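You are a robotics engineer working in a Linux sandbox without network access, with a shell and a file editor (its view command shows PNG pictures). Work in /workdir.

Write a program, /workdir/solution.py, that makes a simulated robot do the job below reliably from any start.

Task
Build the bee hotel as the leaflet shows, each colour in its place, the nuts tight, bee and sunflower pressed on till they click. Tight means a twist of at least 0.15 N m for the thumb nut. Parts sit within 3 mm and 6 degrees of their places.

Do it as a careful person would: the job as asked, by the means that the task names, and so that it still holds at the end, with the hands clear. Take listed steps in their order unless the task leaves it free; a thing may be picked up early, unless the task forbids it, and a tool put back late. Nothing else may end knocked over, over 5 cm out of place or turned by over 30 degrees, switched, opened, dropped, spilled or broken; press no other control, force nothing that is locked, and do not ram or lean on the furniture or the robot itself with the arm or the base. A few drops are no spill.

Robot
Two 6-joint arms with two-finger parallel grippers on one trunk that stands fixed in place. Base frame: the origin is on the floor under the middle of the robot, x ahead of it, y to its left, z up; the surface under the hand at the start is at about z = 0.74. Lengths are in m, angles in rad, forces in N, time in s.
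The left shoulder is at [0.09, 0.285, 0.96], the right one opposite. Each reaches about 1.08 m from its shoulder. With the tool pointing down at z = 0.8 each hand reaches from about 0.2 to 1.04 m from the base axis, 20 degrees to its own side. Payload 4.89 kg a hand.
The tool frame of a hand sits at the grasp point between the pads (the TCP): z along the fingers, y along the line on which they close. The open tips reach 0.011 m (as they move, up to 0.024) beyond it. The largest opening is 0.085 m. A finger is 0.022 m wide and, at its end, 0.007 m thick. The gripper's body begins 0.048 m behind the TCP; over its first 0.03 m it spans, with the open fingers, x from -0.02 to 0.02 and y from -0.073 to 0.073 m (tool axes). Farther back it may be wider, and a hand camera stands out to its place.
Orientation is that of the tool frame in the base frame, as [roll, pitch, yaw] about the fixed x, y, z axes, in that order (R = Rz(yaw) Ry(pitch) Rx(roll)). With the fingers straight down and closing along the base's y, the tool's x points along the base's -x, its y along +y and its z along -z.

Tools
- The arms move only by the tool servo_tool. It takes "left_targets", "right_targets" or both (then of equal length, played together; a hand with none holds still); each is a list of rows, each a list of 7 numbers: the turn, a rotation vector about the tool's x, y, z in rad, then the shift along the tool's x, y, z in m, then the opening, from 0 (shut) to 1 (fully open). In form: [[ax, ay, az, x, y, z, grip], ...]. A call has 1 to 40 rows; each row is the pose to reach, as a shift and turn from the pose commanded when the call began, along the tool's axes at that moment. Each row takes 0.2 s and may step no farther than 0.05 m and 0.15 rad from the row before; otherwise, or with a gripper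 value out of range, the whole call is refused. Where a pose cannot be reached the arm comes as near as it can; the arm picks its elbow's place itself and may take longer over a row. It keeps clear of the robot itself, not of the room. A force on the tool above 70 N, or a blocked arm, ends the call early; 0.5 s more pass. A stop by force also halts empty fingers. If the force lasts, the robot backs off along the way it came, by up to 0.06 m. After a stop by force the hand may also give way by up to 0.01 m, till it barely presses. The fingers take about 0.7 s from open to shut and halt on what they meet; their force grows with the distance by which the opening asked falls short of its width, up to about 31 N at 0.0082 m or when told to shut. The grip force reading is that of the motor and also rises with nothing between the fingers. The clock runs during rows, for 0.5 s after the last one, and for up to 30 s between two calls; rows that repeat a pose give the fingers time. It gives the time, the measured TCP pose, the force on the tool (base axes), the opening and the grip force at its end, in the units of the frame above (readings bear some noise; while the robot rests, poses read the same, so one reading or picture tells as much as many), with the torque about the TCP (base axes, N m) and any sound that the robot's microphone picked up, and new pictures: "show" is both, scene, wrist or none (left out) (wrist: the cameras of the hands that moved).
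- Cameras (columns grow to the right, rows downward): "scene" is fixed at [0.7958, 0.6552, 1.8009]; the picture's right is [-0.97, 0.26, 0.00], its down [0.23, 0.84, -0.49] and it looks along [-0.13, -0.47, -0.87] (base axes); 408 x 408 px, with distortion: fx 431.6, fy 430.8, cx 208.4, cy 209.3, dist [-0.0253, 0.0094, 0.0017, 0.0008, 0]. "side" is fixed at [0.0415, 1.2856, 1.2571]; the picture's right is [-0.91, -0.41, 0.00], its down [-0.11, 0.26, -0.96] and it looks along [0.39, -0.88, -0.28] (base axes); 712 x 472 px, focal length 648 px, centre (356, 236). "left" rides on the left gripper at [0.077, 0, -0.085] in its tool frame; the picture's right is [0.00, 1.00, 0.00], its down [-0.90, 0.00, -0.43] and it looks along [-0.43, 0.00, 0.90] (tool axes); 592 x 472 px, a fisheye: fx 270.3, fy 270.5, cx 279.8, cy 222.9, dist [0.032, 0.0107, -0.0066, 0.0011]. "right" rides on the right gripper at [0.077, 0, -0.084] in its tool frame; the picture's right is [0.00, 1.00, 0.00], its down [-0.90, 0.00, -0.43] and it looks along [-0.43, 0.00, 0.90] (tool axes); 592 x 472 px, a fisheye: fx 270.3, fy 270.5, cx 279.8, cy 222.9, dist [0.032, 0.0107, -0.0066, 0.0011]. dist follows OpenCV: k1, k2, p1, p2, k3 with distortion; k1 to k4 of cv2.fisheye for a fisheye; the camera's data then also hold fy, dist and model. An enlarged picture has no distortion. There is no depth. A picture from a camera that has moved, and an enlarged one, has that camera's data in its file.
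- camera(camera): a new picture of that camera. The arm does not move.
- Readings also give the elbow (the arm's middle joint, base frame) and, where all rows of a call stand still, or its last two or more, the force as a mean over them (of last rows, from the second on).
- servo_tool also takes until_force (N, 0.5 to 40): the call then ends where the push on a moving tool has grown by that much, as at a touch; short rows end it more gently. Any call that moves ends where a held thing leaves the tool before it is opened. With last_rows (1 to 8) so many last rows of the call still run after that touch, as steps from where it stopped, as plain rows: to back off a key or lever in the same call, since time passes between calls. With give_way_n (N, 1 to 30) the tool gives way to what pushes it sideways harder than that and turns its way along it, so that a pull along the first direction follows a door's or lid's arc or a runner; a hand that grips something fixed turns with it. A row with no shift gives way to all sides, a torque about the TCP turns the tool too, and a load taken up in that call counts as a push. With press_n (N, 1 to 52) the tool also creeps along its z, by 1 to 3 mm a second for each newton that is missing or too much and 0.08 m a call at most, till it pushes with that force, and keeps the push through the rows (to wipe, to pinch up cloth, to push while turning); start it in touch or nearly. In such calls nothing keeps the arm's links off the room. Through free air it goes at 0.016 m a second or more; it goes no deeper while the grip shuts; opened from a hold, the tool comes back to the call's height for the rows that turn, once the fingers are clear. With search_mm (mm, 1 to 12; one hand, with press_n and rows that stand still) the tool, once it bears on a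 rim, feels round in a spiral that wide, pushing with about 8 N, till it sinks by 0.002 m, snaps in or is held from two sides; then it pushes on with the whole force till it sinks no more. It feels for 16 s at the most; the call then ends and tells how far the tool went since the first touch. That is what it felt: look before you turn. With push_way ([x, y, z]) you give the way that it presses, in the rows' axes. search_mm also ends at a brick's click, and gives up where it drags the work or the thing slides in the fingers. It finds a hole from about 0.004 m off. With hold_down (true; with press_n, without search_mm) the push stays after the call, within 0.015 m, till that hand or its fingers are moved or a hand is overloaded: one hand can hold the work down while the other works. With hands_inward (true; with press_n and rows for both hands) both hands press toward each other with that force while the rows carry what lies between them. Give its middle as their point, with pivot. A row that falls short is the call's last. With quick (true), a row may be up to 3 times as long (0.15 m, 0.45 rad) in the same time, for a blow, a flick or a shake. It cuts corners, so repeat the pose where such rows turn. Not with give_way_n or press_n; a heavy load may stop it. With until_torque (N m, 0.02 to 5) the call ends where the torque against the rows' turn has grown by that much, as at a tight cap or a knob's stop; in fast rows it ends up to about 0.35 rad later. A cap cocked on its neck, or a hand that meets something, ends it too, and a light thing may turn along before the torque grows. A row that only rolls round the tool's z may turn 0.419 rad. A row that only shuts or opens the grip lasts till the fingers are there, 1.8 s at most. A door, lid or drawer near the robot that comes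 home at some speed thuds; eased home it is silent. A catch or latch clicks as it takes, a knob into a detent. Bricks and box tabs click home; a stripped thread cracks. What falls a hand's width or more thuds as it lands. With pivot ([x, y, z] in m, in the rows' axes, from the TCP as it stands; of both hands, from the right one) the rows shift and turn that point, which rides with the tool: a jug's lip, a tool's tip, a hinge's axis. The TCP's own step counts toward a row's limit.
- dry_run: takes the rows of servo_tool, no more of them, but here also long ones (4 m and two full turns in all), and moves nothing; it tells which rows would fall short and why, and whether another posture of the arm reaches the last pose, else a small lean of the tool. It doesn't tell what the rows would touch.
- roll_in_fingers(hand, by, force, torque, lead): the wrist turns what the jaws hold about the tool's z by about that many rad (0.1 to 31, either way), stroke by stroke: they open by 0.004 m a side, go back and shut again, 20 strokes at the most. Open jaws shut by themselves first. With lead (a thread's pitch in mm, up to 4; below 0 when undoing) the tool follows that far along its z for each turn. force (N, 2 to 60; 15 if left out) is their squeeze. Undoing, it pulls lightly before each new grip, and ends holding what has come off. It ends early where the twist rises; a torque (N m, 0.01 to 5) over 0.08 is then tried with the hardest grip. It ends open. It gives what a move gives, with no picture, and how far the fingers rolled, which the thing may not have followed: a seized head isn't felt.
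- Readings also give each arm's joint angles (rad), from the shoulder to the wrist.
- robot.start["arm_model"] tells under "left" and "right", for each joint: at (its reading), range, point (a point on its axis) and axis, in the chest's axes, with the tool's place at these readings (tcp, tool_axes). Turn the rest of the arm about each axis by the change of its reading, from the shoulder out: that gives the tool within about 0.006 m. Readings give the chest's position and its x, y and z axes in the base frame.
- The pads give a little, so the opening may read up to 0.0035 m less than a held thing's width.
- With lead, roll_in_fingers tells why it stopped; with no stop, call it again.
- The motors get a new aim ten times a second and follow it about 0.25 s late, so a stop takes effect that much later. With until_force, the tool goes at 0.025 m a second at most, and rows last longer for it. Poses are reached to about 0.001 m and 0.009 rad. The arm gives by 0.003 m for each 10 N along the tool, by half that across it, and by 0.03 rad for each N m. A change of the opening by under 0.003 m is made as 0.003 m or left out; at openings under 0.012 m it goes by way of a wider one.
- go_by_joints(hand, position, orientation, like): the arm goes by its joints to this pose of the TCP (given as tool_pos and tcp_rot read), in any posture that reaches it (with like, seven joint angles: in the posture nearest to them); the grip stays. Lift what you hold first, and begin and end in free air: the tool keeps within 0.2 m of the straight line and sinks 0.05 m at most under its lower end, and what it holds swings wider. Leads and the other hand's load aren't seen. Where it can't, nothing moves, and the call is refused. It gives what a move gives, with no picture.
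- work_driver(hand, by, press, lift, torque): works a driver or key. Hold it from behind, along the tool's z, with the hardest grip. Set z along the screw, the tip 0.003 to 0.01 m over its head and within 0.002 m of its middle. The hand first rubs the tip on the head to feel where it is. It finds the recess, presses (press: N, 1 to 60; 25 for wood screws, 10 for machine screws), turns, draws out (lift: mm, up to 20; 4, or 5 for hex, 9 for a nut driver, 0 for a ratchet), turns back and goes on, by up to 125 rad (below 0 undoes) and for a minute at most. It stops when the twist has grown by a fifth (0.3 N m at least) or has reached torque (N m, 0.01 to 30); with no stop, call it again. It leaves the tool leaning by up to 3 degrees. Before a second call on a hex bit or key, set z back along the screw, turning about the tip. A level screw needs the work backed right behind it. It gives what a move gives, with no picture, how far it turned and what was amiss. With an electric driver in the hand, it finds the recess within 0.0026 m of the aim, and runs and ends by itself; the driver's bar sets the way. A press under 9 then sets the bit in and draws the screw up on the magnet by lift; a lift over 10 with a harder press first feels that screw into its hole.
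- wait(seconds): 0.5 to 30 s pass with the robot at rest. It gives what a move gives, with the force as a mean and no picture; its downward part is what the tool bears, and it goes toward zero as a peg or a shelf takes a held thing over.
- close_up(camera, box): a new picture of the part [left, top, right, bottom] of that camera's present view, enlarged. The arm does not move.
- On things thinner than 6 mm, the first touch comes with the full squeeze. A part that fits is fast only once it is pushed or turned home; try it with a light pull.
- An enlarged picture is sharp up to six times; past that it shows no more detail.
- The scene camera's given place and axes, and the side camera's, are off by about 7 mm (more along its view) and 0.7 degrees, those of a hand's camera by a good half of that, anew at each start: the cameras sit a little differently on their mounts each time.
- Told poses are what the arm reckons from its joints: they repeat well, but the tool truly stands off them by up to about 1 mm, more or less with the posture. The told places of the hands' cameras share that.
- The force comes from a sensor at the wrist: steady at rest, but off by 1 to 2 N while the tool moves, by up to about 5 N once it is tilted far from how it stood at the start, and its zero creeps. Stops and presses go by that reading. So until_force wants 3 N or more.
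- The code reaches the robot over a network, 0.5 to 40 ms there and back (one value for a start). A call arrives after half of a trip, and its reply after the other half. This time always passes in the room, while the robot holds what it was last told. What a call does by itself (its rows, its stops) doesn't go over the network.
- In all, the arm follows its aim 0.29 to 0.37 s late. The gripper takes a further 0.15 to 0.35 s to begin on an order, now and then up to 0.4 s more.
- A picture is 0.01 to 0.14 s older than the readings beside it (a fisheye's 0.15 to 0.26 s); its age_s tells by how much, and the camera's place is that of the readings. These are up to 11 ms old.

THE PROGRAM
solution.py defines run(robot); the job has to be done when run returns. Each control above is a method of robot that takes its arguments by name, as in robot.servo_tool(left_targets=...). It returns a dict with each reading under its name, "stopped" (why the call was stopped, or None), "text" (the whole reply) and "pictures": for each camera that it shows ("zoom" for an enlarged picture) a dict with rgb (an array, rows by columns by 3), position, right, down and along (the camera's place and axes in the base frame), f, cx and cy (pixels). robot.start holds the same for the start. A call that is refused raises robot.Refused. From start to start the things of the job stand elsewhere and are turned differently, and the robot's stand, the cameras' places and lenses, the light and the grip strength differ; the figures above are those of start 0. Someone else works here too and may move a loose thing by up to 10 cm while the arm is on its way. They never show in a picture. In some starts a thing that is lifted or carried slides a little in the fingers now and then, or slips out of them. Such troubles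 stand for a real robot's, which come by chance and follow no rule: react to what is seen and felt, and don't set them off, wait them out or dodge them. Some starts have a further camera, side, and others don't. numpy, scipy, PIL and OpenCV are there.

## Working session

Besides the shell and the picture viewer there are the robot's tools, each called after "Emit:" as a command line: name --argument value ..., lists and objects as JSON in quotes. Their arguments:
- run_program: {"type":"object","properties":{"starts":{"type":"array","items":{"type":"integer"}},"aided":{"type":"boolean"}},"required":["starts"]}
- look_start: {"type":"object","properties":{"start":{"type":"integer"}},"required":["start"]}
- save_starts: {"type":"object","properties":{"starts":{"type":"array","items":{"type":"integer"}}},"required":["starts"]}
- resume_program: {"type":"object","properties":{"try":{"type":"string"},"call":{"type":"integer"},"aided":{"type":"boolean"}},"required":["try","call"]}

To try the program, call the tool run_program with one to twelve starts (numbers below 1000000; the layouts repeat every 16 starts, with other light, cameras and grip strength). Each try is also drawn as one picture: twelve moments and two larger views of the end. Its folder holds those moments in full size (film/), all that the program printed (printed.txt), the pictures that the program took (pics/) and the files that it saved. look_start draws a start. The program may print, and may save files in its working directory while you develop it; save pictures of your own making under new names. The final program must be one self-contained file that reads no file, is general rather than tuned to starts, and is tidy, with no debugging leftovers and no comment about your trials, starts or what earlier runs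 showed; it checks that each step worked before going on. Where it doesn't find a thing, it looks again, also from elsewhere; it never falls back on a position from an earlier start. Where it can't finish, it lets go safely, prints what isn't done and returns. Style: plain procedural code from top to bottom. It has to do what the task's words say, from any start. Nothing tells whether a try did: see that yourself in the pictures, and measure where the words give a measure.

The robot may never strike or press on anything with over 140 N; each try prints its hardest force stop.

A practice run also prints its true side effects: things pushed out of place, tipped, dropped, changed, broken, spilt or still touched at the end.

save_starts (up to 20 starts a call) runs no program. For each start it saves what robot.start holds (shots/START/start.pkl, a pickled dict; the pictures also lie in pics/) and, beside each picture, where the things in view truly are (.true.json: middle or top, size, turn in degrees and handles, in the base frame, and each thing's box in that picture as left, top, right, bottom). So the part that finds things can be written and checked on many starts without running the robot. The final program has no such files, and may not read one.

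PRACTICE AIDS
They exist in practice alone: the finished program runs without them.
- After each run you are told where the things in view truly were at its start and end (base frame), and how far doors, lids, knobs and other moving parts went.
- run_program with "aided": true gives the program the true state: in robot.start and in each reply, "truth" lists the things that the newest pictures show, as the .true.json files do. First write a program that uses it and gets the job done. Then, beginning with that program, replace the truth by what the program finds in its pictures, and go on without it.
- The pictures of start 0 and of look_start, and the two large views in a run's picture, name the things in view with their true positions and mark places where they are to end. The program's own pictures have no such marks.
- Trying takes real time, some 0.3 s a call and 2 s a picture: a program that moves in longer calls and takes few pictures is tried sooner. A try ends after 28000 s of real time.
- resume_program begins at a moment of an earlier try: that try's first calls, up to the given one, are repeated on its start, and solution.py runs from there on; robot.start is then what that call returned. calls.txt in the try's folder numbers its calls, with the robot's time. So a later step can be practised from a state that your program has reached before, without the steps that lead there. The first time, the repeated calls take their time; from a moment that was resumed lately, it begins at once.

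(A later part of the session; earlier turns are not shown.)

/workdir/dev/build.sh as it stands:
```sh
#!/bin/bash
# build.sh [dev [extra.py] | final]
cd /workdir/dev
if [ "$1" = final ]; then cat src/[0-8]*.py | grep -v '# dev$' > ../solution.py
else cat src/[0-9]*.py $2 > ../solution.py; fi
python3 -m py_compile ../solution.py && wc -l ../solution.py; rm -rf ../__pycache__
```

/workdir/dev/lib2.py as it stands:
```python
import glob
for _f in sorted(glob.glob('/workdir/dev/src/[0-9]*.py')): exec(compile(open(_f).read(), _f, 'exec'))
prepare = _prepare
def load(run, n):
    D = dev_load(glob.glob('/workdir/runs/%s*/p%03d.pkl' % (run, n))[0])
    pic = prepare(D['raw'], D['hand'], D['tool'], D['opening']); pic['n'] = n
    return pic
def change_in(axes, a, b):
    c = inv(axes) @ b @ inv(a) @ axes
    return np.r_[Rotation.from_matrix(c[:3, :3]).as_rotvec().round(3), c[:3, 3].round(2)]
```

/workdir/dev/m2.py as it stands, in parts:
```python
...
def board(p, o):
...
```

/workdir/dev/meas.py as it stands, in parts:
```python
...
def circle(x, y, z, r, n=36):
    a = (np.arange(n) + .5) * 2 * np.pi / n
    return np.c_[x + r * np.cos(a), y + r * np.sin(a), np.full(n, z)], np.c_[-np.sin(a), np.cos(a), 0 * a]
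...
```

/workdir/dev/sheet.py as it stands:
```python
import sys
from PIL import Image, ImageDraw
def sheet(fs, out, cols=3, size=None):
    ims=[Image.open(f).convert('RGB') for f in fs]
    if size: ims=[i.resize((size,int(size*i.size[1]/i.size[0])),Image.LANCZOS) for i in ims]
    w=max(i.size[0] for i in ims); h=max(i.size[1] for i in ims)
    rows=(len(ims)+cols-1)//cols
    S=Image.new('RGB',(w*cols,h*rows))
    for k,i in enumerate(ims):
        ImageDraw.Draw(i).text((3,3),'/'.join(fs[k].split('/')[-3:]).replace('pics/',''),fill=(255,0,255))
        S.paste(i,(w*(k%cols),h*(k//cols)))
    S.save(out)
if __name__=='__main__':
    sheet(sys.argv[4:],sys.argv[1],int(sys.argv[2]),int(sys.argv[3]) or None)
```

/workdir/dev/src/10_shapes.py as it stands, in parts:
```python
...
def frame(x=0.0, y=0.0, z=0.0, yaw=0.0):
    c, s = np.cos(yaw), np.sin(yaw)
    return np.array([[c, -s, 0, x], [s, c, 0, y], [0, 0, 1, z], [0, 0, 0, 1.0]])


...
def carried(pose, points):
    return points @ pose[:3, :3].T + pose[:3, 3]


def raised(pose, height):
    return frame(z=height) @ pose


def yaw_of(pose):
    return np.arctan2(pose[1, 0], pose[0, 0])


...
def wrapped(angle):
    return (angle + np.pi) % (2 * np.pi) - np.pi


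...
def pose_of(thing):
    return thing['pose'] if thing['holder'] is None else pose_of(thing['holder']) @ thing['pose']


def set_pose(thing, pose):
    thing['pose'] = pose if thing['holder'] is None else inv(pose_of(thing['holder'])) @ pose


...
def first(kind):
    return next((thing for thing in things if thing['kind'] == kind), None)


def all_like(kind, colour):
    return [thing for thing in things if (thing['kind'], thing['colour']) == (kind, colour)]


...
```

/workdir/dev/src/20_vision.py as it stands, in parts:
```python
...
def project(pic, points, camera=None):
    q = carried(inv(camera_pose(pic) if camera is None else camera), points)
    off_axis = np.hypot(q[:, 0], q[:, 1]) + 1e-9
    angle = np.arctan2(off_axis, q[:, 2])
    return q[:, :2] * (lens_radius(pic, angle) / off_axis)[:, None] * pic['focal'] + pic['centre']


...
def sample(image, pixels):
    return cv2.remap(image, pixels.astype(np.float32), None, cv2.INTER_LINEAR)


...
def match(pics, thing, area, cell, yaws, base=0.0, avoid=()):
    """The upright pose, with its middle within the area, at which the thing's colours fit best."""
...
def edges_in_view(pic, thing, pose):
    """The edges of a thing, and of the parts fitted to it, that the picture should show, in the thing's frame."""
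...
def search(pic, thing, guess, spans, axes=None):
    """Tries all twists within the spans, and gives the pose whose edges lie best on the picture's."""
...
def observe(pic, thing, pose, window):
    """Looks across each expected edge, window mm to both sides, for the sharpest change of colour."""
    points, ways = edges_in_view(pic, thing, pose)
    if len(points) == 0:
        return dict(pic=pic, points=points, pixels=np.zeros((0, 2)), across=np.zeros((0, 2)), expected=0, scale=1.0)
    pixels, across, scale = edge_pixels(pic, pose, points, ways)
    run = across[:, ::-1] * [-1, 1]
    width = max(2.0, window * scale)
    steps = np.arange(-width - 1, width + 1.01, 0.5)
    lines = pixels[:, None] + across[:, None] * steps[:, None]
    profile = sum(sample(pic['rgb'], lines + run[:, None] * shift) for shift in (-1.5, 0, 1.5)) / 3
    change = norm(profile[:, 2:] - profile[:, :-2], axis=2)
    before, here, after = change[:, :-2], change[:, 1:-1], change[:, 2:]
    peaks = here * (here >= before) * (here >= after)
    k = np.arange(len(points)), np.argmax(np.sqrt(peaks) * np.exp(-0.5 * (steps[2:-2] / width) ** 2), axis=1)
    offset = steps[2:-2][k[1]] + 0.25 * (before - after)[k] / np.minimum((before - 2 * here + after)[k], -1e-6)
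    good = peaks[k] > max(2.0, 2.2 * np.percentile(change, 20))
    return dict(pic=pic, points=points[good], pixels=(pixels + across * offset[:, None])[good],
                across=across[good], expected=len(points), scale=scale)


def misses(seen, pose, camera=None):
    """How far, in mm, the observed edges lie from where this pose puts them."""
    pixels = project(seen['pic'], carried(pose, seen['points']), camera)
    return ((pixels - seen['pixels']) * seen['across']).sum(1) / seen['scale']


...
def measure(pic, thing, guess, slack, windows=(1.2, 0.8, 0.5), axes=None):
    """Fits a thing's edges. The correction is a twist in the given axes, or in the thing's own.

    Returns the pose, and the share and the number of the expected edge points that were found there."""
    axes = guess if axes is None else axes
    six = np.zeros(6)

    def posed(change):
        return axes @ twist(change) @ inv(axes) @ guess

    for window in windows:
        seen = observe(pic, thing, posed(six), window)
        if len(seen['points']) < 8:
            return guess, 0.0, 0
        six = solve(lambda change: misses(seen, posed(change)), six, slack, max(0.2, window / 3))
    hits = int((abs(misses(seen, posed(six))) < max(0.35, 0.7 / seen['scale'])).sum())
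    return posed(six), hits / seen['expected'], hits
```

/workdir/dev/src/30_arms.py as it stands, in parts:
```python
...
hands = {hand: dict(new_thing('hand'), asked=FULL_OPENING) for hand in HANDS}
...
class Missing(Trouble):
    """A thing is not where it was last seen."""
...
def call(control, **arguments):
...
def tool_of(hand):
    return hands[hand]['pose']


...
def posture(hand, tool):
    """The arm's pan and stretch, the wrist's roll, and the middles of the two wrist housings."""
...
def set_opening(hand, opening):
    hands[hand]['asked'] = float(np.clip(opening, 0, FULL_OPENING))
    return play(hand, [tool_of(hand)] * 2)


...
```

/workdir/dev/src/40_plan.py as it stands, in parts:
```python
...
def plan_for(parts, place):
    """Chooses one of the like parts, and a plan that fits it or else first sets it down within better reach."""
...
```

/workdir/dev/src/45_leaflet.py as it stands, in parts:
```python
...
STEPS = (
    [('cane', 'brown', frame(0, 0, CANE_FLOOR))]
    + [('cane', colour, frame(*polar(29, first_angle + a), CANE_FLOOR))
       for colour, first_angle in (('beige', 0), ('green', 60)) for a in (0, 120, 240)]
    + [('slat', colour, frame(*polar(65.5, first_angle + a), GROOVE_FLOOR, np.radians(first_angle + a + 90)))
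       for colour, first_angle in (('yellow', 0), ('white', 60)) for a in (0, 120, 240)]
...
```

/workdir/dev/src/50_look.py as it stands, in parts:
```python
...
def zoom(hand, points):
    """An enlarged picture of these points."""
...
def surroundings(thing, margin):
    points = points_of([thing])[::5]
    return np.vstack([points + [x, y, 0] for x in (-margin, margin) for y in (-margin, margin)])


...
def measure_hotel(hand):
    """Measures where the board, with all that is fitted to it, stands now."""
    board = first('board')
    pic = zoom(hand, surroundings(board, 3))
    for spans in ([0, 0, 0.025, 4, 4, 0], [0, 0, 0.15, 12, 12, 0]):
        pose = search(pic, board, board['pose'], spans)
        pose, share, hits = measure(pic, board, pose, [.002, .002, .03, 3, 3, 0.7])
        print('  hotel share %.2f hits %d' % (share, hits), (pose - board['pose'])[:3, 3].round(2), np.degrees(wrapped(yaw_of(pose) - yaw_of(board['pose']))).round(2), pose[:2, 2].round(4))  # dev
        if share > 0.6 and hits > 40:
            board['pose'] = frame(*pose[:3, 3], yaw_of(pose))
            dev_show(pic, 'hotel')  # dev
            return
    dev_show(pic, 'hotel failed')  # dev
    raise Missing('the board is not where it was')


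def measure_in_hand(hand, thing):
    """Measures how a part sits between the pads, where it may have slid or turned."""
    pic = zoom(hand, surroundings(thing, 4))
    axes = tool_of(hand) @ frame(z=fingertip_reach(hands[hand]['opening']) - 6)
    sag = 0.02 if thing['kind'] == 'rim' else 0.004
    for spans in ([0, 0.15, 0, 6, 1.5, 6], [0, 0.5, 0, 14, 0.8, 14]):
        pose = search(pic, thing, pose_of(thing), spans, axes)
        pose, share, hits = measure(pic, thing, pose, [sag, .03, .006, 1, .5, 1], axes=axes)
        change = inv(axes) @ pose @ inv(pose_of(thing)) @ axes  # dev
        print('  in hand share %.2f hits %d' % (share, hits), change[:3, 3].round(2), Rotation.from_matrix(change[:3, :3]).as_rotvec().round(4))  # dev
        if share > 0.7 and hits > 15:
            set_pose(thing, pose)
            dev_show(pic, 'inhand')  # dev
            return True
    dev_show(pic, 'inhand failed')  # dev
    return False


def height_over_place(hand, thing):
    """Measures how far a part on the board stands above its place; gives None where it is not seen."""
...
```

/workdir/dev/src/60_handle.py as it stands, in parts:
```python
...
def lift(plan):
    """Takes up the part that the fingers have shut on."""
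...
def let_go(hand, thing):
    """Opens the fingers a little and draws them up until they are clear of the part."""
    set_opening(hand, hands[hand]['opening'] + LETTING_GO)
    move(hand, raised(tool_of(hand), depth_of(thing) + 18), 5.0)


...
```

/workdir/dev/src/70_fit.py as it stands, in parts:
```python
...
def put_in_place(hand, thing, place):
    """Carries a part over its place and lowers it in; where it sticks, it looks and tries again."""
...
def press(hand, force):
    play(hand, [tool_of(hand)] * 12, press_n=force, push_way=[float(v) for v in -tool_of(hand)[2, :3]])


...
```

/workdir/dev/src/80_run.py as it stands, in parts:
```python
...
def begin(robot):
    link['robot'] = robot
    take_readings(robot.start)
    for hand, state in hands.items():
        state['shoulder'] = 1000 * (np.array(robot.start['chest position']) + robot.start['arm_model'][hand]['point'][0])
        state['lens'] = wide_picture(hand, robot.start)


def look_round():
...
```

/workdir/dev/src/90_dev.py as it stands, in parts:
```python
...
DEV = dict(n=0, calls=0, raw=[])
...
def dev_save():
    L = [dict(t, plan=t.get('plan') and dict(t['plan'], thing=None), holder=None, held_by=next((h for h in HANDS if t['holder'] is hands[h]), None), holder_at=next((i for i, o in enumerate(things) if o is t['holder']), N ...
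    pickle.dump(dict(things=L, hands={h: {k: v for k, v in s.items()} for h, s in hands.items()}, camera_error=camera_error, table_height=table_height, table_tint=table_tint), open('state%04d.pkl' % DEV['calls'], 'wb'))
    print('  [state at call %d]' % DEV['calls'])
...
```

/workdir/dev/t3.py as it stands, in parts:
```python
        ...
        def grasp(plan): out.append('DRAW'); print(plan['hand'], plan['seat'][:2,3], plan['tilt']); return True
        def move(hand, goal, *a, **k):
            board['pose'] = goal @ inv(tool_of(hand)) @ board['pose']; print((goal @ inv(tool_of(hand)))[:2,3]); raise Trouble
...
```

```bash
cd /workdir/dev; cat > t5.py <<'EOF'
exec(open('lib2.py').read())
import re, sys, time
def dev_show(*a): pass
for run_ in ('007', '009', '010', '011'):
    txt = open(glob.glob('/workdir/runs/%s*/printed.txt' % run_)[0]).read()
    ns = [int(n) for n in re.findall(r'board share[^\n]*\n(?:  rim share[^\n]*\n)?\s+\(v(\d+)', txt)]
    for n in ns[8::2] if run_ == '007' else ns:
        pic = load(run_, n); board = first('board'); K = board['pose'].copy()
        for t in things: t['done'] = t['holder'] is board
        t0 = time.time(); p0 = search(pic, board, K, [0, 0, .15, 12, 12, 0]); t1 = time.time() - t0
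        p, sh, h = measure(pic, board, p0, [.002, .002, .03, 3, 3, 0.7])
        seen = observe(pic, board, p, 1.0); sh2 = (abs(misses(seen, p)) < .7).sum() / seen['expected']
        wrong = max((abs(misses(o, q)) < .7).sum() / o['expected'] for q in [measure(pic, board, p @ frame(x, y, 0, a), [.002, .002, .03, 3, 3, 0.7])[0] for x, y, a in ((4, 0, 0), (0, 4, 0), (0, 0, .07), (20, 10, .2))] for o in [observe(pic, board, q, 1.0)])
        for t in things: t['done'] = False
        q, shq, hq = measure(pic, board, p, [.002, .002, .03, 3, 3, 0.7])
        print(run_, n, '%.1fs' % t1, 'comp %.2f %.2f (wrong %.2f) %d' % (sh, sh2, wrong, h), change_in(K, K, p)[2:], ' alone %.2f %d' % (shq, hq), change_in(K, p, q)[2:])
        if n in (113, 165):
            for t in things: t['done'] = t['holder'] is board
            board['pose'] = p
            im = np.ascontiguousarray(pic['rgb'][..., ::-1].astype(np.uint8)); im = cv2.resize(im, None, fx=1.5, fy=1.5)
            P, _ = edges_in_view(pic, board, p)
            for u in project(pic, carried(p, P)): cv2.circle(im, tuple(np.round(((u + .5) * 1.5 - .5) * 16).astype(int)), 16, (255, 0, 255), -1, cv2.LINE_AA, 4)
            cv2.imwrite('../pics/h%d.png' % n, im)
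EOF
python3 t5.py; python3 sheet.py ../pics/h.png 2 800 ../pics/h113.png ../pics/h165.png
```

```text
007 63 0.7s comp 0.92 1.00 (wrong 0.51) 386 [0.004 0.29  1.93  0.12 ]  alone 0.99 348 [-0.    0.01 -0.01 -0.02]
007 71 0.6s comp 0.83 0.91 (wrong 0.52) 408 [0.   0.3  0.06 0.05]  alone 0.94 317 [-0.   -0.03 -0.    0.07]
007 79 0.6s comp 0.90 0.96 (wrong 0.50) 410 [ 0.   -0.04  0.15  0.07]  alone 0.99 344 [-0.001 -0.02  -0.    -0.07 ]
007 87 0.6s comp 0.71 0.89 (wrong 0.88) 546 [-0.003 -0.32  -1.81  -0.6  ]  alone 0.99 314 [-0.    0.02 -0.01  0.02]
007 95 0.9s comp 0.68 0.90 (wrong 0.47) 553 [0.005 1.24  1.72  0.01 ]  alone 0.96 261 [-0.002  0.     0.01   0.03 ]
007 103 0.6s comp 0.71 0.93 (wrong 0.46) 601 [-0.004 -0.59   0.23   0.12 ]  alone 0.94 233 [ 0.003 -0.07  -0.01   0.17 ]
007 111 0.9s comp 0.65 0.85 (wrong 0.51) 519 [-0.001 -0.09  -2.04  -0.41 ]  alone 0.94 190 [-0.002  0.04   0.03   0.11 ]
007 119 0.7s comp 0.69 0.84 (wrong 0.63) 536 [0.009 0.22  1.93  0.57 ]  alone 0.82 134 [-0.006 -0.08  -0.14  -0.03 ]
007 127 0.7s comp 0.69 0.88 (wrong 0.64) 481 [-0.001 -0.18  -1.69  -0.2  ]  alone 0.92 112 [-0.003 -0.04  -0.01   0.02 ]
009 136 0.7s comp 0.68 0.92 (wrong 0.73) 297 [ 0.005  0.36  -0.11  -0.45 ]  alone 0.70 48 [-0.    0.04 -0.06  0.17]
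010 145 0.9s comp 0.83 0.95 (wrong 0.57) 262 [-0.003 -0.68  -0.17   0.22 ]  alone 0.97 78 [-0.001 -0.04  -0.    -0.19 ]
011 152 0.9s comp 0.81 0.93 (wrong 0.54) 327 [-0.085 -2.72   0.78  -0.09 ]  alone 0.92 56 [0.   0.07 0.1  0.17]
011 154 1.0s comp 0.60 0.77 (wrong 0.61) 243 [-0.097 -5.13   0.26   0.57 ]  alone 0.93 56 [-0.002 -0.07  -0.04  -0.12 ]
011 159 0.9s comp 0.68 0.79 (wrong 0.61) 228 [-0.062 -2.3   -1.74   0.54 ]  alone 0.95 76 [-0.002  0.05   0.01  -0.32 ]
011 165 0.8s comp 0.50 0.76 (wrong 0.46) 439 [-0.019 -1.76   0.04   0.07 ]  alone 0.93 55 [-0.01 -0.05 -0.03  0.12]Traceback (most recent call last):
  File "/workdir/dev/sheet.py", line 14, in <module>
    sheet(sys.argv[4:],sys.argv[1],int(sys.argv[2]),int(sys.argv[3]) or None)
    ~~~~~^^^^^^^^^^^^^^^^^^^^^^^^^^^^^^^^^^^^^^^^^^^^^^^^^^^^^^^^^^^^^^^^^^^^
  File "/workdir/dev/sheet.py", line 4, in sheet
    ims=[Image.open(f).convert('RGB') for f in fs]
         ~~~~~~~~~~^^^
    fp = builtins.open(filename, "rb")
FileNotFoundError: [Errno 2] No such file or directory: '../pics/h113.png'
```

View /workdir/pics/h.png

```text
The path /workdir/pics/h.png does not exist. Please provide a valid path.
```

```bash
cd /workdir/dev; python3 - <<'EOF'
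p='/workdir/dev/src/20_vision.py'; s=open(p).read()
s=s.replace("< max(0.35, 0.7 / seen['scale'])","< 0.7 * max(windows[-1], 1 / seen['scale'])")
open(p,'w').write(s)
p='/workdir/dev/src/50_look.py'; s=open(p).read()
old=s[s.index("    for spans in ([0, 0, 0.025, 4, 4, 0]"):s.index("def measure_in_hand")]
s=s.replace(old,'''    pose = search(pic, board, board['pose'], [0, 0, 0.15, 12, 12, 0])
    pose, share, hits = measure(pic, board, pose, [.002, .002, .03, 3, 3, 0.7], (1.5, 1.0, 1.0))
    print('  hotel share %.2f hits %d' % (share, hits), (pose - board['pose'])[:3, 3].round(2), np.degrees(wrapped(yaw_of(pose) - yaw_of(board['pose']))).round(2), pose[:2, 2].round(4))  # dev
    if share < 0.66 or hits < 40:
        dev_show(pic, 'hotel failed')  # dev
        raise Missing('the board is not where it was')
    board['pose'] = frame(*pose[:3, 3], yaw_of(pose))
    dev_show(pic, 'hotel')  # dev


''')
open(p,'w').write(s)
EOF
./build.sh dev
```

```text
1526 ../solution.py
```

Emit:
run_program --starts '[1,13]'

```text
start 1: the program ran to its end; ended at 1613 s after 654 calls; force stops 0; side effects: none; picture: runs/016_start1/film.png
truly, at the start (base frame, m): hexagon back board middle [0.736, -0.084, 0.785], turned -108.0 degrees; brown bamboo cane middle [0.847, 0.102, 0.767], turned -25.0 degrees; beige bamboo cane middle [0.951, 0.268, 0.767], turned 29.0 degrees; green bamboo cane middle [0.807, 0.231, 0.767], turned -48.0 degrees; beige bamboo cane middle [0.724, 0.289, 0.767], turned -85.0 degrees; green bamboo cane middle [0.587, 0.101, 0.767], turned 112.0 degrees; beige bamboo cane middle [0.85, 0.279, 0.767], turned 94.0 degrees; green bamboo cane middle [0.788, 0.373, 0.767], turned 150.0 degrees; yellow wall slat middle [0.682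, 0.11, 0.781], turned -90.0 degrees; yellow wall slat middle [0.724, 0.11, 0.781], turned -90.0 degrees; yellow wall slat middle [0.766, 0.11, 0.781], turned -90.0 degrees; white wall slat middle [0.719, -0.324, 0.781], turned -67.0 degrees; white wall slat middle [0.758, -0.308, 0.781], turned -67.0 degrees; white wall slat middle [0.797, -0.292, 0.781], turned -67.0 degrees; hexagon rim middle [0.909, -0.552, 0.747], turned 90.0 degrees; thumb nut middle [0.624, 0.251, 0.747], turned 99.0 degrees
truly, at the end (base frame, m): hexagon back board middle [0.731, -0.077, 0.785], turned -129.0 degrees; brown bamboo cane middle [0.721, -0.069, 0.783], turned -48.0 degrees; beige bamboo cane middle [0.711, -0.041, 0.783], turned -159.0 degrees; green bamboo cane middle [0.692, -0.065, 0.783], turned -83.0 degrees; beige bamboo cane middle [0.703, -0.092, 0.783], turned -33.0 degrees; green bamboo cane middle [0.732, -0.096, 0.783], turned 156.0 degrees; beige bamboo cane middle [0.75, -0.074, 0.783], turned -124.0 degrees; green bamboo cane middle [0.74, -0.046, 0.783], turned 39.0 degrees; yellow wall slat middle [0.68, -0.12, 0.779], turned -38.0 degrees; yellow wall slat middle [0.786, -0.078, 0.779], turned 81.0 degrees; yellow wall slat middle [0.698, -0.008, 0.779], turned -158.0 degrees; white wall slat middle [0.746, -0.13, 0.779], turned 21.0 degrees; white wall slat middle [0.762, -0.017, 0.779], turned 141.0 degrees; white wall slat middle [0.657, -0.059, 0.779], turned -99.0 degrees; hexagon rim middle [0.722, -0.068, 0.819], turned -129.0 degrees; thumb nut middle [0.769, -0.107, 0.828], turned 115.0 degrees
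0.29 0.05] -0.09 [0.0003 0.003 ]
      (v154 call 578)
  fitted share 0.99 hits 69 [ 0.19 -0.5   0.3 ]
      (v155 call 579)
 -0.01/25.6/0.0 0.02/25.6/0.0 0.00/25.6/-0.1 0.00/25.6/-0.1 0.01/25.6/-0.1 0.02/25.6/-0.2 0.03/25.6/-0.2 0.02/25.6/-0.2 0.07/25.6/-0.2 0.10/25.2/-0.5 0.20/25.2/-0.6 0.28/25.2/-0.8 0.38/25.2/-0.9 0.35/25.6/-1.3 0.23/26.0/-2.2 0.13/25.2/-2.9
  hotel share 0.90 hits 651 [ 2.   -3.78  0.33] -4.57 [0.0008 0.0022]
      (v156 call 604)
  fitted share 1.00 hits 70 [ 0.39 -0.48 -0.27]
      (v157 call 605)
 0.45/25.6/-0.3
  hotel share 0.90 hits 625 [ 0.77 -1.63 -0.31] -2.47 [0.0005 0.0029]
      (v158 call 613)
  fitted share 1.00 hits 70 [ 0.27 -0.6   0.2 ]
      (v159 call 614)
  [state at call 614]
pick sunflower right 0.0 2.6 True [ 902. -274.]
  locate sunflower score 1.00 share 0.93 hits 86 [ 3.42 -0.05 -0.51] -19.8
      (v160 call 616)
pick sunflower right 0.0 2.6 True [ 905. -274.]
  locate sunflower score 1.00 share 0.90 hits 83 [-0.11  0.03  0.  ] -0.0
      (v161 call 618)
  locate sunflower score 0.97 share 0.85 hits 68 [-0.13  0.1  -0.01] -0.0
      (v162 call 620)
  shut 14.4 44.3 [0.7 0.7 0.8] [ 0.02 -0.58  0.79]
  in hand share 0.97 hits 33 [-2.49  0.2   3.37] [-0.0003 -0.0352  0.0002]
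      (v163 call 625)
  hotel share 0.95 hits 664 [ 0.24 -1.    0.42] 0.22 [0.0006 0.0024]
      (v164 call 626)
  lowered False [-0.08 -0.   10.25] [ 0.2  0.6 -0.2]
    [call 628] stopped: stopped in row 9 (right hand): touch
  lowered True [ 0.02 -0.7  -0.75] [0.3 1.1 0.2]
    [call 629] heard: snap
  fitted share 1.00 hits 25 [-0.84 -1.04 -2.51]
      (v165 call 632)
  [state at call 632]
pick bee right 0.3 6.7 True [926. -82.]
  locate bee score 0.93 share 0.88 hits 70 [ 4.09  1.41 -0.46] 175.7
      (v166 call 634)
pick bee right -0.3 7.5 True [930. -81.]
  locate bee score 1.00 share 0.90 hits 72 [-0.01 -0.63  0.02] -0.3
      (v167 call 637)
  locate bee score 0.92 share 0.93 hits 74 [0.12 0.06 0.01] 0.1
      (v168 call 639)
  shut 18.9 43.7 [ 0.   0.5 -0.3] [-0.1  -0.14  0.52]
  in hand share 0.96 hits 53 [-0.68  0.05  0.57] [-0.0007 -0.0122 -0.0009]
      (v169 call 645)
  hotel share 0.89 hits 258 [-0.72  1.52 -0.51] 0.6 [0.0003 0.0022]
      (v170 call 646)
  lowered False [-0.1   0.06 10.07] [0.8 0.1 0.9]
    [call 648] stopped: stopped in row 9 (right hand): touch
  lowered True [0.65 0.41 0.41] [1.2 0.  1.8]
    [call 649] heard: snap
  fitted share 0.93 hits 63 [ 0.34 -0.    1.01]
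      (v171 call 652)
The bee hotel is built.

start 13: the program ran to its end; ended at 1583 s after 568 calls; force stops 0; side effects: none; picture: runs/016_start13/film.png
truly, at the start (base frame, m): hexagon back board middle [0.843, -0.085, 0.785], turned 87.0 degrees; brown bamboo cane middle [0.817, 0.354, 0.767], turned -74.0 degrees; beige bamboo cane middle [0.613, -0.065, 0.767], turned -128.0 degrees; green bamboo cane middle [0.894, 0.202, 0.767], turned 44.0 degrees; beige bamboo cane middle [0.607, 0.166, 0.767], turned -20.0 degrees; green bamboo cane middle [0.722, 0.414, 0.767], turned -15.0 degrees; beige bamboo cane middle [0.85, 0.438, 0.767], turned -94.0 degrees; green bamboo cane middle [0.883, 0.311, 0.767], turned 69.0 degrees; yellow wall slat middle [0.713, 0.081, 0.781], turned -61.0 degrees; yellow wall slat middle [0.75, 0.102, 0.781], turned -61.0 degrees; yellow wall slat middle [0.786, 0.122, 0.781], turned -61.0 degrees; white wall slat middle [0.7, -0.242, 0.781], turned -110.0 degrees; white wall slat middle [0.74, -0.256, 0.781], turned -110.0 degrees; white wall slat middle [0.779, -0.27, 0.781], turned -110.0 degrees; hexagon rim middle [0.668, -0.481, 0.747], turned 30.0 degrees; thumb nut middle [1.003, 0.239, 0.747], turned -173.0 degrees
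truly, at the end (base frame, m): hexagon back board middle [0.776, -0.078, 0.785], turned 75.0 degrees; brown bamboo cane middle [0.788, -0.082, 0.783], turned -103.0 degrees; beige bamboo cane middle [0.76, -0.089, 0.783], turned -129.0 degrees; green bamboo cane middle [0.816, -0.074, 0.783], turned -12.0 degrees; beige bamboo cane middle [0.796, -0.053, 0.783], turned -140.0 degrees; green bamboo cane middle [0.768, -0.061, 0.783], turned -86.0 degrees; beige bamboo cane middle [0.809, -0.102, 0.783], turned -138.0 degrees; green bamboo cane middle [0.781, -0.109, 0.783], turned 65.0 degrees; yellow wall slat middle [0.804, -0.018, 0.779], turned 166.0 degrees; yellow wall slat middle [0.725, -0.099, 0.779], turned -75.0 degrees; yellow wall slat middle [0.835, -0.127, 0.779], turned 46.0 degrees; white wall slat middle [0.741, -0.036, 0.779], turned -134.0 degrees; white wall slat middle [0.773, -0.145, 0.779], turned -14.0 degrees; white wall slat middle [0.851, -0.064, 0.779], turned 106.0 degrees; hexagon rim middle [0.788, -0.081, 0.819], turned 75.0 degrees; thumb nut middle [0.831, -0.037, 0.827], turned -6.0 degrees
 False [ 0.47 -0.46 12.91] [ 1.1 -0.6  0. ]
    [call 500] stopped: stopped in row 7 (right hand): touch
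  lowered True [-0.13  0.94  6.51] [ 1.1 -0.6  0.6]
  rolled 16.755 6 None
  hotel share 0.93 hits 786 [ 0.39  0.08 -0.1 ] -0.25 [ 0.0011 -0.0019]
      (v154 call 506)
  fitted share 0.99 hits 69 [ 0.05 -0.44  3.63]
      (v155 call 507)
  rolled 17.785 7 None
  hotel share 0.93 hits 787 [ 0.54  0.25 -0.37] -0.34 [ 0.0013 -0.002 ]
      (v156 call 514)
  fitted share 0.99 hits 69 [ 0.54 -0.15  1.83]
      (v157 call 515)
    [call 518] stopped: the twist at the wrist rose to the torque asked for
  rolled 3.194 3 the twist at the wrist rose to the torque asked for
 0.24/25.2/-0.2 0.23/25.6/-0.8 0.12/26.0/-1.9 0.19/25.2/-2.9 0.21/25.6/-3.8 0.14/26.0/-4.2 0.17/26.0/-4.2 0.18/26.0/-4.3 0.19/26.0/-4.3
  hotel share 0.95 hits 401 [ 0.38  0.91 -0.02] 0.14 [-0.0015  0.001 ]
      (v158 call 532)
  fitted share 1.00 hits 70 [0.28 0.42 0.89]
      (v159 call 533)
  [state at call 533]
pick sunflower right 0.0 2.5 True [ 926. -230.]
  locate sunflower score 1.00 share 0.89 hits 82 [ 1.84  0.26 -0.8 ] 8.9
      (v160 call 536)
  locate sunflower score 0.95 share 0.80 hits 64 [-0.16 -0.   -0.  ] -0.5
      (v161 call 538)
  shut 14.4 25.5 [0.  0.2 0.5] [ 0.22  0.04 -0.79]
  in hand share 1.00 hits 36 [-1.9  -0.09  3.32] [ 0.0002 -0.0418 -0.0019]
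      (v162 call 543)
  hotel share 0.95 hits 297 [ 0.08 -0.56  0.98] -0.08 [-0.0032 -0.0003]
      (v163 call 544)
  lowered False [ 0.06  0.25 10.04] [ 0.5 -0.5  0.4]
    [call 546] stopped: stopped in row 9 (right hand): touch
  lowered True [0.15 0.36 0.84] [1.  1.  0.5]
    [call 547] heard: snap
  fitted share 1.00 hits 51 [-0.36 -0.02 -1.9 ]
      (v164 call 550)
  [state at call 550]
pick bee right 0.0 5.2 True [ 944. -354.]
  locate bee score 0.99 share 0.95 hits 76 [ 1.07  1.27 -0.74] -1.2
      (v165 call 552)
  locate bee score 0.90 share 0.85 hits 68 [-0.18  0.11 -0.02] -0.1
      (v166 call 554)
  shut 18.8 25.8 [ 0.1 -0.1  0.8] [-0.09 -0.37  0.26]
  in hand share 0.88 hits 45 [-0.01  0.36  0.56] [ 0.0014  0.0169 -0.0001]
      (v167 call 559)
  hotel share 0.96 hits 349 [-0.44 -0.79 -0.28] 0.3 [-0.0014  0.0022]
      (v168 call 560)
  lowered False [0.31 0.01 9.78] [ 0.3 -0.3  0. ]
    [call 562] stopped: stopped in row 9 (right hand): touch
  lowered True [-0.14  0.2   0.39] [0.4 0.  0.9]
    [call 563] heard: snap
  fitted share 0.89 hits 59 [ 1.2  -0.17 -0.16]
      (v169 call 566)
The bee hotel is built.
```

```bash
cd /workdir; cat > dev/dg.py <<'EOF'
import sys, re, glob
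import numpy as np
for d in sys.argv[1:]:
  for f in sorted(glob.glob('/workdir/runs/%s*/printed.txt' % d), key=lambda f: int(re.search(r'start(\d+)', f).group(1))):
    L = open(f).read().split('\n'); print('==', f.split('/')[-2], 'grip', [l.split()[2] for l in L if l.startswith('  shut')][:1])
    pick = ''
    for i, l in enumerate(L):
        nxt = L[i + 1].strip() if i + 1 < len(L) and '(v' in L[i + 1] else ''
        if l.startswith('pick'): pick = ' '.join(l.split()[1:5])
        m = re.search(r'share ([\d.]+) hits (\d+)', l)
        show = False
        if l.startswith(('Trouble', 'Stopped', 'The ', 'draw', 'set down', 'Traceback', '  pushed')) or 'Error' in l or re.match(r' -?\d\.\d\d/', l): show = True
        if 'heard' in l and 'snap' not in l: show = True
        if 'stopped' in l and 'touch' not in l and 'twist at' not in l: show = True
        if m and not l.startswith('  view') and (float(m.group(1)) < .74 or int(m.group(2)) < 20): show = True
        if l.startswith('  view') and float(m.group(1)) < .7: show = True
        if l.startswith('calibrated') and (float(l.split()[-1]) > .2 or int(l.split()[2]) < 6): show = True
        if l.startswith('  lowered True'):
            z = float(re.search(r'\[(.*?)\]', l).group(1).split()[2])
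            if z > (7.3 if 'nut' in pick else 2): show = True
        if l.startswith('  find') and not re.search('table|leaflet', l):
            sc = float(re.search(r' (-?\d\.\d+) \[', l).group(1))
            if sc < .45: show = True
        if re.match(r' -?\d\.\d\d/', l): l = ' tw ' + ' '.join(t.split('/')[0].replace('0.', '.') for t in l.split() if '/' in t) + ' dz ' + [t for t in l.split() if '/' in t][-1].split('/')[2]
        if show: print('  ', l.strip()[:170], nxt, '<' + pick + '>' if not l.startswith((' tw', 'The bee')) else '')
EOF
python3 dev/dg.py 016; grep -h 'find\|calib' runs/016_start1/printed.txt | cut -c1-130; grep -h 'rolled\|^ -\?0\.[0-9]*/' runs/016_start*/printed.txt
```

```text
== 016_start1 grip ['43.9']
   find bee 0.36 [926. -82.] -120.0  <>
   locate rim score -0.01 share 0.03 hits 6 [-3.12 -4.89 -0.22] -4.0 (v094 call 264) <rim right 0.0 2.7>
   Trouble: the rim is not where it was.  <rim right 0.0 2.7>
   find rim -0.01 [ 903. -546.] 90.0  <rim right 0.0 2.7>
   find bee 0.33 [926. -82.] -120.0  <rim right 0.0 2.7>
   tw .00 .01 -.01 .00 .00 -.06 -.01 -.02 -.02 .02 -.02 -.01 -.01 -.01 .01 .00 dz -0.8  
   tw -.01 -.01 .01 .00 -.01 -.02 .01 -.01 .01 .00 .01 -.01 .00 -.01 .01 -.01 dz -1.0  
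   tw -.01 .00 -.02 -.01 -.01 .00 .00 .04 .10 .19 .27 .40 .28 .09 .38 .35 dz -3.3  
   tw .07 .07 .09 .07 .07 .05 .06 .05 .06 .06 .05 .07 .04 .07 .02 .04 dz -0.7  
   tw .07 .08 .05 .05 .04 .06 .05 .07 .05 .07 .06 .07 .10 .17 .20 .31 dz -0.8  
   tw .37 .45 .42 .27 .26 dz -2.0  
   set down nut [553. 200. 740.]  <nut left 0.3 11.1>
   lowered True [0.34 0.18 8.93] [ 0.6  0.6 -0.8]  <nut right 0.0 2.7>
   tw .02 .01 .01 -.01 .00 .01 -.01 .00 .00 .00 .00 .02 -.01 -.04 .00 -.01 dz -0.8  
   tw -.01 .02 .00 .00 .01 .02 .03 .02 .07 .10 .20 .28 .38 .35 .23 .13 dz -2.9  
   tw .45 dz -0.3  
   The bee hotel is built.  
== 016_start13 grip ['24.5']
   draw board [-69.  12.]  <board right 0.0 0.5>
   set down yellow slat [555. 225. 739.]  <yellow slat left 0.0>
   lowered True [ 1.12  0.54 10.6 ] [-0.5 -0.2  1. ]  <white slat right 0.0>
   lowered True [-0.39 -0.02  6.92] [-0.2 -0.4  0.4]  <white slat right 0.0>
   lowered True [ 0.06 -0.13  9.01] [-0.3 -1.4  1. ]  <white slat right 0.0>
   tw .02 .01 .03 .03 .04 .03 .03 .03 .04 .08 .13 .20 .31 .18 .06 .08 dz -3.1  
   tw .08 .34 dz -1.9  
   set down nut [603.  25. 739.]  <nut left 0.0 8.8>
   tw .04 .02 .03 .02 .03 .04 .04 .06 .10 .15 .23 .32 .19 .00 .30 .09 dz -3.8  
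   tw .18 dz -0.9  
   set down nut [603.  25. 739.]  <nut left 0.3 11.3>
   tw .24 .23 .12 .19 .21 .14 .17 .18 .19 dz -4.3  
   The bee hotel is built.  
  find table 0.85 [790. -90.] 0.0
  find leaflet 0.84 [ 980. -100.] 0.0
  find board 0.77 [720. -82.] -108.0
calibrated right 6 [-0.0027  0.0076  0.0002] [-2.15  0.77 -9.06] [ 0.     0.    -0.003 -3.378  2.207 -0.861] 0.128
calibrated left 6 [-0.0032  0.0011 -0.0088] [ 2.61 -2.66  6.27] [-0.001 -0.001  0.001 -1.182 -0.955  0.459] 0.154
  find board 0.89 [721. -80.] -108.0
  find rim 0.77 [ 906. -550.] 30.0
  find yellow rack 0.64 [723. 112.] -90.0
  find white rack 0.7 [ 756. -308.] -65.0
  find green cane 0.7 [584. 102.] 0.0
  find green cane 0.66 [786. 374.] 0.0
  find green cane 0.62 [804. 232.] 0.0
  find brown cane 0.52 [844. 104.] 0.0
  find beige cane 0.78 [722. 290.] 0.0
  find beige cane 0.68 [848. 280.] 0.0
  find beige cane 0.62 [948. 270.] 0.0
  find sunflower 0.73 [ 902. -274.] 0.0
  find nut 0.88 [622. 252.] 0.0
  find nut 0.84 [866. 210.] 0.0
  find nut 0.81 [976. 204.] 0.0
  find bee 0.36 [926. -82.] -120.0
  find board 0.57 [721. -77.] -108.0
  find rim -0.01 [ 903. -546.] 90.0
  find yellow rack 0.86 [719. 111.] -90.0
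  find white rack 0.87 [ 758. -309.] -68.0
  find sunflower 0.74 [ 902. -274.] 0.0
  find nut 0.88 [622. 252.] 0.0
  find nut 0.85 [866. 210.] 0.0
  find nut 0.79 [976. 204.] 0.0
  find bee 0.33 [926. -82.] -120.0
  find rim 0.7 [ 982. -610.] 24.0
  rolled 20.071 7 None
  rolled 9.617 4 None
 0.00/25.6/-0.1 0.01/25.2/-0.2 -0.01/25.2/-0.2 0.00/25.2/-0.1 0.00/25.2/-0.1 -0.06/25.2/-0.2 -0.01/25.2/-0.2 -0.02/25.2/-0.3 -0.02/25.2/-0.5 0.02/25.2/-0.6 -0.02/25.2/-0.6 -0.01/25.2/-0.7 -0.01/25.2/-0.7 -0.01/25.2/-0.8 0.01/25.2/-0.8 0.00/25.2/-0.8
 -0.01/25.6/0.0 -0.01/25.6/-0.1 0.01/25.6/-0.2 0.00/25.6/-0.2 -0.01/25.2/-0.3 -0.02/25.2/-0.3 0.01/25.2/-0.4 -0.01/25.2/-0.4 0.01/25.2/-0.5 0.00/25.2/-0.5 0.01/25.2/-0.6 -0.01/25.2/-0.6 0.00/25.2/-0.7 -0.01/25.2/-0.7 0.01/25.2/-0.7 -0.01/25.2/-1.0
 -0.01/25.6/0.0 0.00/25.6/-0.1 -0.02/25.6/-0.1 -0.01/25.6/-0.2 -0.01/25.6/-0.2 0.00/25.6/-0.3 0.00/25.6/-0.3 0.04/25.6/-0.4 0.10/25.2/-0.5 0.19/25.2/-0.6 0.27/25.2/-0.8 0.40/25.2/-0.9 0.28/26.0/-1.4 0.09/25.6/-2.2 0.38/25.2/-2.5 0.35/25.6/-3.3
  rolled 17.453 7 None
  rolled 14.399 6 None
 0.07/25.2/0.0 0.07/25.2/-0.1 0.09/25.2/-0.2 0.07/25.2/-0.2 0.07/25.2/0.0 0.05/25.2/-0.1 0.06/25.2/-0.1 0.05/25.2/-0.2 0.06/25.2/-0.3 0.06/25.2/-0.3 0.05/25.2/-0.3 0.07/25.2/-0.3 0.04/25.2/-0.6 0.07/25.2/-0.6 0.02/25.2/-0.7 0.04/25.2/-0.7
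 0.07/25.2/0.0 0.08/25.2/0.0 0.05/25.2/-0.1 0.05/25.2/-0.1 0.04/25.2/-0.1 0.06/25.2/-0.1 0.05/25.2/-0.1 0.07/25.2/-0.4 0.05/25.2/-0.4 0.07/25.2/-0.4 0.06/25.2/-0.3 0.07/25.2/-0.3 0.10/25.2/-0.6 0.17/25.2/-0.6 0.20/25.2/-0.7 0.31/25.2/-0.8
 0.37/25.2/-0.3 0.45/25.2/-0.5 0.42/25.6/-1.0 0.27/26.0/-1.6 0.26/25.2/-2.0
  rolled 18.5 7 None
  rolled 14.783 6 None
 0.02/25.6/-0.1 0.01/25.6/-0.1 0.01/25.6/-0.2 -0.01/25.6/-0.3 0.00/25.6/-0.3 0.01/25.6/-0.4 -0.01/25.6/-0.4 0.00/25.6/-0.5 0.00/25.6/-0.5 0.00/25.6/-0.6 0.00/25.6/-0.4 0.02/25.6/-0.5 -0.01/25.6/-0.5 -0.04/25.6/-0.6 0.00/25.6/-0.7 -0.01/25.6/-0.8
 -0.01/25.6/0.0 0.02/25.6/0.0 0.00/25.6/-0.1 0.00/25.6/-0.1 0.01/25.6/-0.1 0.02/25.6/-0.2 0.03/25.6/-0.2 0.02/25.6/-0.2 0.07/25.6/-0.2 0.10/25.2/-0.5 0.20/25.2/-0.6 0.28/25.2/-0.8 0.38/25.2/-0.9 0.35/25.6/-1.3 0.23/26.0/-2.2 0.13/25.2/-2.9
 0.45/25.6/-0.3
  rolled 17.802 7 None
  rolled 17.942 7 None
 0.02/25.6/0.0 0.01/25.6/0.0 0.03/25.6/-0.2 0.03/25.6/-0.2 0.04/25.6/-0.3 0.03/25.6/-0.3 0.03/25.6/-0.4 0.03/25.6/-0.5 0.04/25.6/-0.6 0.08/25.2/-1.0 0.13/25.2/-1.2 0.20/25.2/-1.5 0.31/25.2/-1.7 0.18/26.0/-2.7 0.06/26.0/-3.1 0.08/26.0/-3.1
 0.08/25.6/-1.1 0.34/25.6/-1.9
  rolled 19.722 7 None
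  rolled 16.214 6 None
 0.04/25.2/0.0 0.02/25.2/-0.1 0.03/25.2/-0.1 0.02/25.2/-0.2 0.03/25.2/-0.2 0.04/25.2/-0.3 0.04/25.2/-0.3 0.06/25.2/-0.3 0.10/25.2/-0.4 0.15/25.2/-0.4 0.23/25.2/-0.5 0.32/25.6/-0.7 0.19/26.0/-1.7 0.00/25.6/-2.5 0.30/25.6/-3.4 0.09/25.6/-3.8
 0.18/26.0/-0.9
  rolled 16.755 6 None
  rolled 17.785 7 None
  rolled 3.194 3 the twist at the wrist rose to the torque asked for
 0.24/25.2/-0.2 0.23/25.6/-0.8 0.12/26.0/-1.9 0.19/25.2/-2.9 0.21/25.6/-3.8 0.14/26.0/-4.2 0.17/26.0/-4.2 0.18/26.0/-4.3 0.19/26.0/-4.3
```

View /workdir/runs/016_start1/film.png

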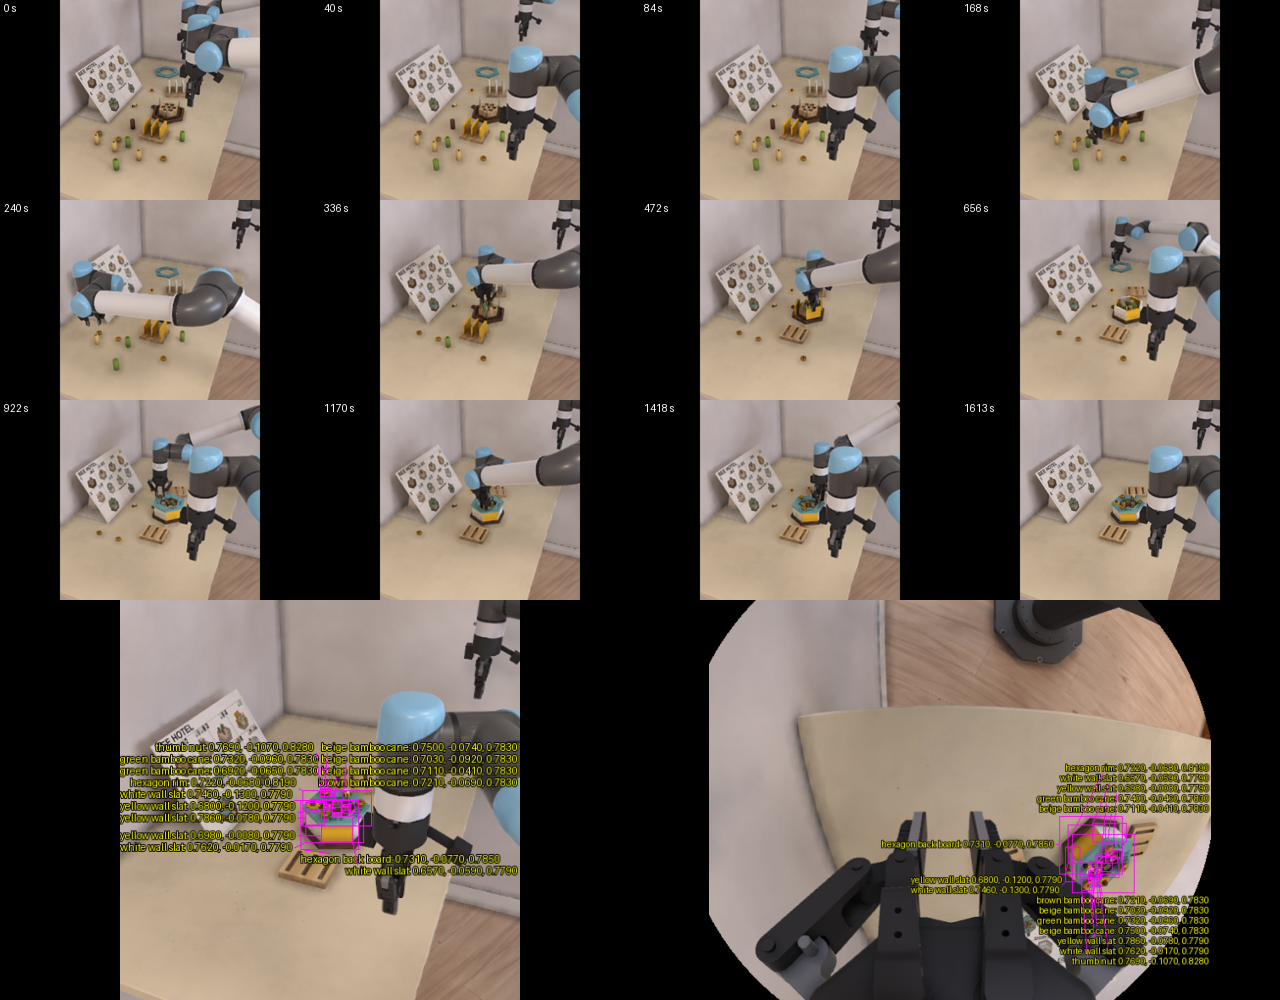

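View /workdir/runs/015_start0/strips.png

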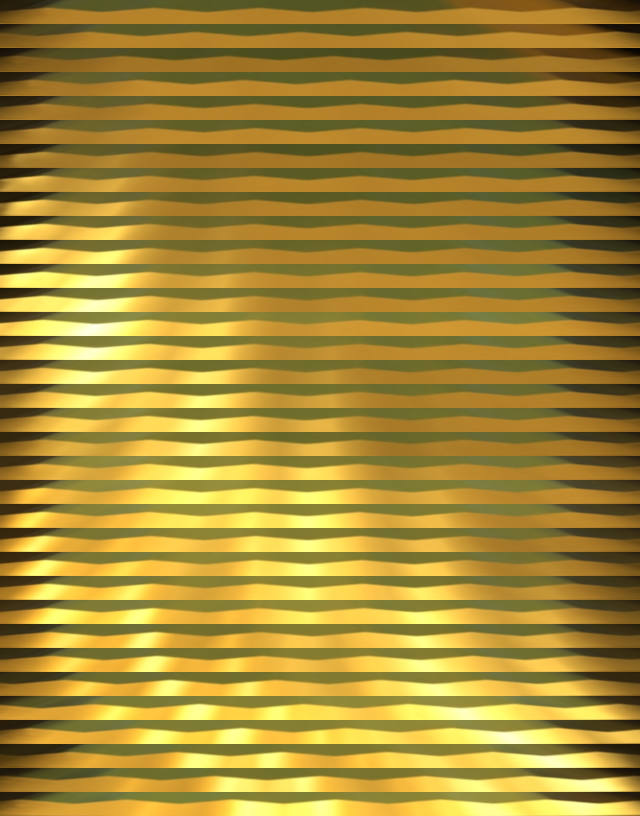

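```bash
cd /workdir/runs; for d in 016_start1 016_start13; do ls -l --time-style=full-iso $d/p001.pkl $d/p014.pkl $d/p027.pkl $d/p094.pkl $d/p169.pkl $d/film.png | awk '{print $7, $9}'; done; head -5 016_start1/calls.txt | cut -c1-200; du -sh 016_start1; ls 016_start1 | grep -v '^p[0-9]\|^v[0-9]\|^state'
```

```text
00:00:00.000000000 016_start1/film.png
20:04:07.346920709 016_start1/p001.pkl
20:04:36.102919418 016_start1/p014.pkl
20:05:44.079895939 016_start1/p027.pkl
20:12:44.026668798 016_start1/p094.pkl
20:37:32.775393723 016_start1/p169.pkl
00:00:00.000000000 016_start13/film.png
20:04:07.246439370 016_start13/p001.pkl
20:04:36.387364177 016_start13/p014.pkl
20:05:43.922486900 016_start13/p027.pkl
20:12:13.314689343 016_start13/p094.pkl
20:36:15.769512022 016_start13/p169.pkl
1 3.0 s servo_tool
2 5.8 s servo_tool
3 5.8 s camera
4 8.9 s servo_tool
5 8.9 s camera
539M	016_start1
calls.txt
film
film.png
pics
printed.txt
solution.py
```

```bash
cd /workdir/dev; cat > x3.py <<'EOF'
def knurl_phase(hand, nut):
    pic = zoom(hand, surroundings(nut, 4))
    pose = search(pic, nut, pose_of(nut), [0, 0, 0, 4, 4, 0])
    pose, share, hits = measure(pic, nut, pose, [0, 0, 0, 2, 2, .3]); set_pose(nut, pose)
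    a0 = np.arctan2(tool_of(hand)[1, 0], tool_of(hand)[0, 0])
    a = np.linspace(-.785, .785, 240, endpoint=False)
    A, Rr = np.meshgrid(a0 + a, np.linspace(14.2, 11.5, 28))
    P = np.stack([pose[0, 3] + Rr * np.cos(A), pose[1, 3] + Rr * np.sin(A), 0 * A + pose[2, 3] + 12.9], -1)
    strip = sample(pic['rgb'], project(pic, P.reshape(-1, 3)).reshape(28, 240, 2))
    g = norm(np.diff(strip, axis=0), axis=2) ** 3; edge = (g * np.arange(27)[:, None]).sum(0) / g.sum(0)
    c = ((edge - edge.mean()) * np.exp(-24j * a)).mean()
    DEV.setdefault('strips', []).append(strip)
    return np.angle(c) / 24, abs(c)
def roll(hand, by, step, **options):
    n = int(np.ceil(abs(by) / step)); g = hands[hand]['asked'] / 85
    return call('servo_tool', **{hand + '_targets': [[0, 0, by * k / n, 0, 0, 0, g] for k in range(1, n + 1)]}, **options)
def fine(hand, nut, n, step, force):
    for k in range(n):
        r = roll(hand, step, 0.1, **(dict(press_n=force) if force else {}))
        print('   roll %.2f T %.2f w %.1f z %.1f F %.1f  phase %.3f (%.1f)' % (posture(hand, tool_of(hand))[2], r[hand + '_torque'][2], hands[hand]['opening'], tool_of(hand)[2, 3], hands[hand]['force'][2], *knurl_phase(hand, nut)))
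def run(robot):
    begin(robot); look_round(); dev_save()
    place = STEPS[14][2]; board = first('board')
    plan = plan_for(all_like('nut', None), place); hand, nut = plan['hand'], plan['thing']
    grasp(plan); lift(plan); h = put_in_place(hand, nut, place @ frame(yaw=plan['turn']))
    top = 2.5; total = 0
    first_by = posture(hand, tool_of(hand))[2] + top
    for k in range(8):
        by = min(first_by if k == 0 else 2 * top, 36 - total)
        r = roll(hand, by, 0.4, until_torque=0.12); total += by
        print('stroke', k, 'total %.1f' % total, r['time_s'], r['stopped'], r[hand + '_torque'], hands[hand]['force'], tool_of(hand)[:3, 3].round(1), hands[hand]['opening'])
        set_opening(hand, 35); roll(hand, posture(hand, tool_of(hand))[2] - top, 0.4)
        move(hand, raised(tool_of(hand), -by / 6.28))
        set_opening(hand, 0)
        if r['stopped'] or total >= 36: break
    dev_save(); press(hand, 9)
    fine(hand, nut, 10, 0.1, 9); fine(hand, nut, 36, 0.1, 9)
    let_go(hand, nut); measure_hotel(hand); height_over_place(hand, nut)
    cv2.imwrite('strips.png', cv2.resize(np.vstack(DEV['strips'])[..., ::-1].astype(np.uint8), None, fx=2, fy=.7))
EOF
./build.sh dev x3.py
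```

```text
1565 ../solution.py
```

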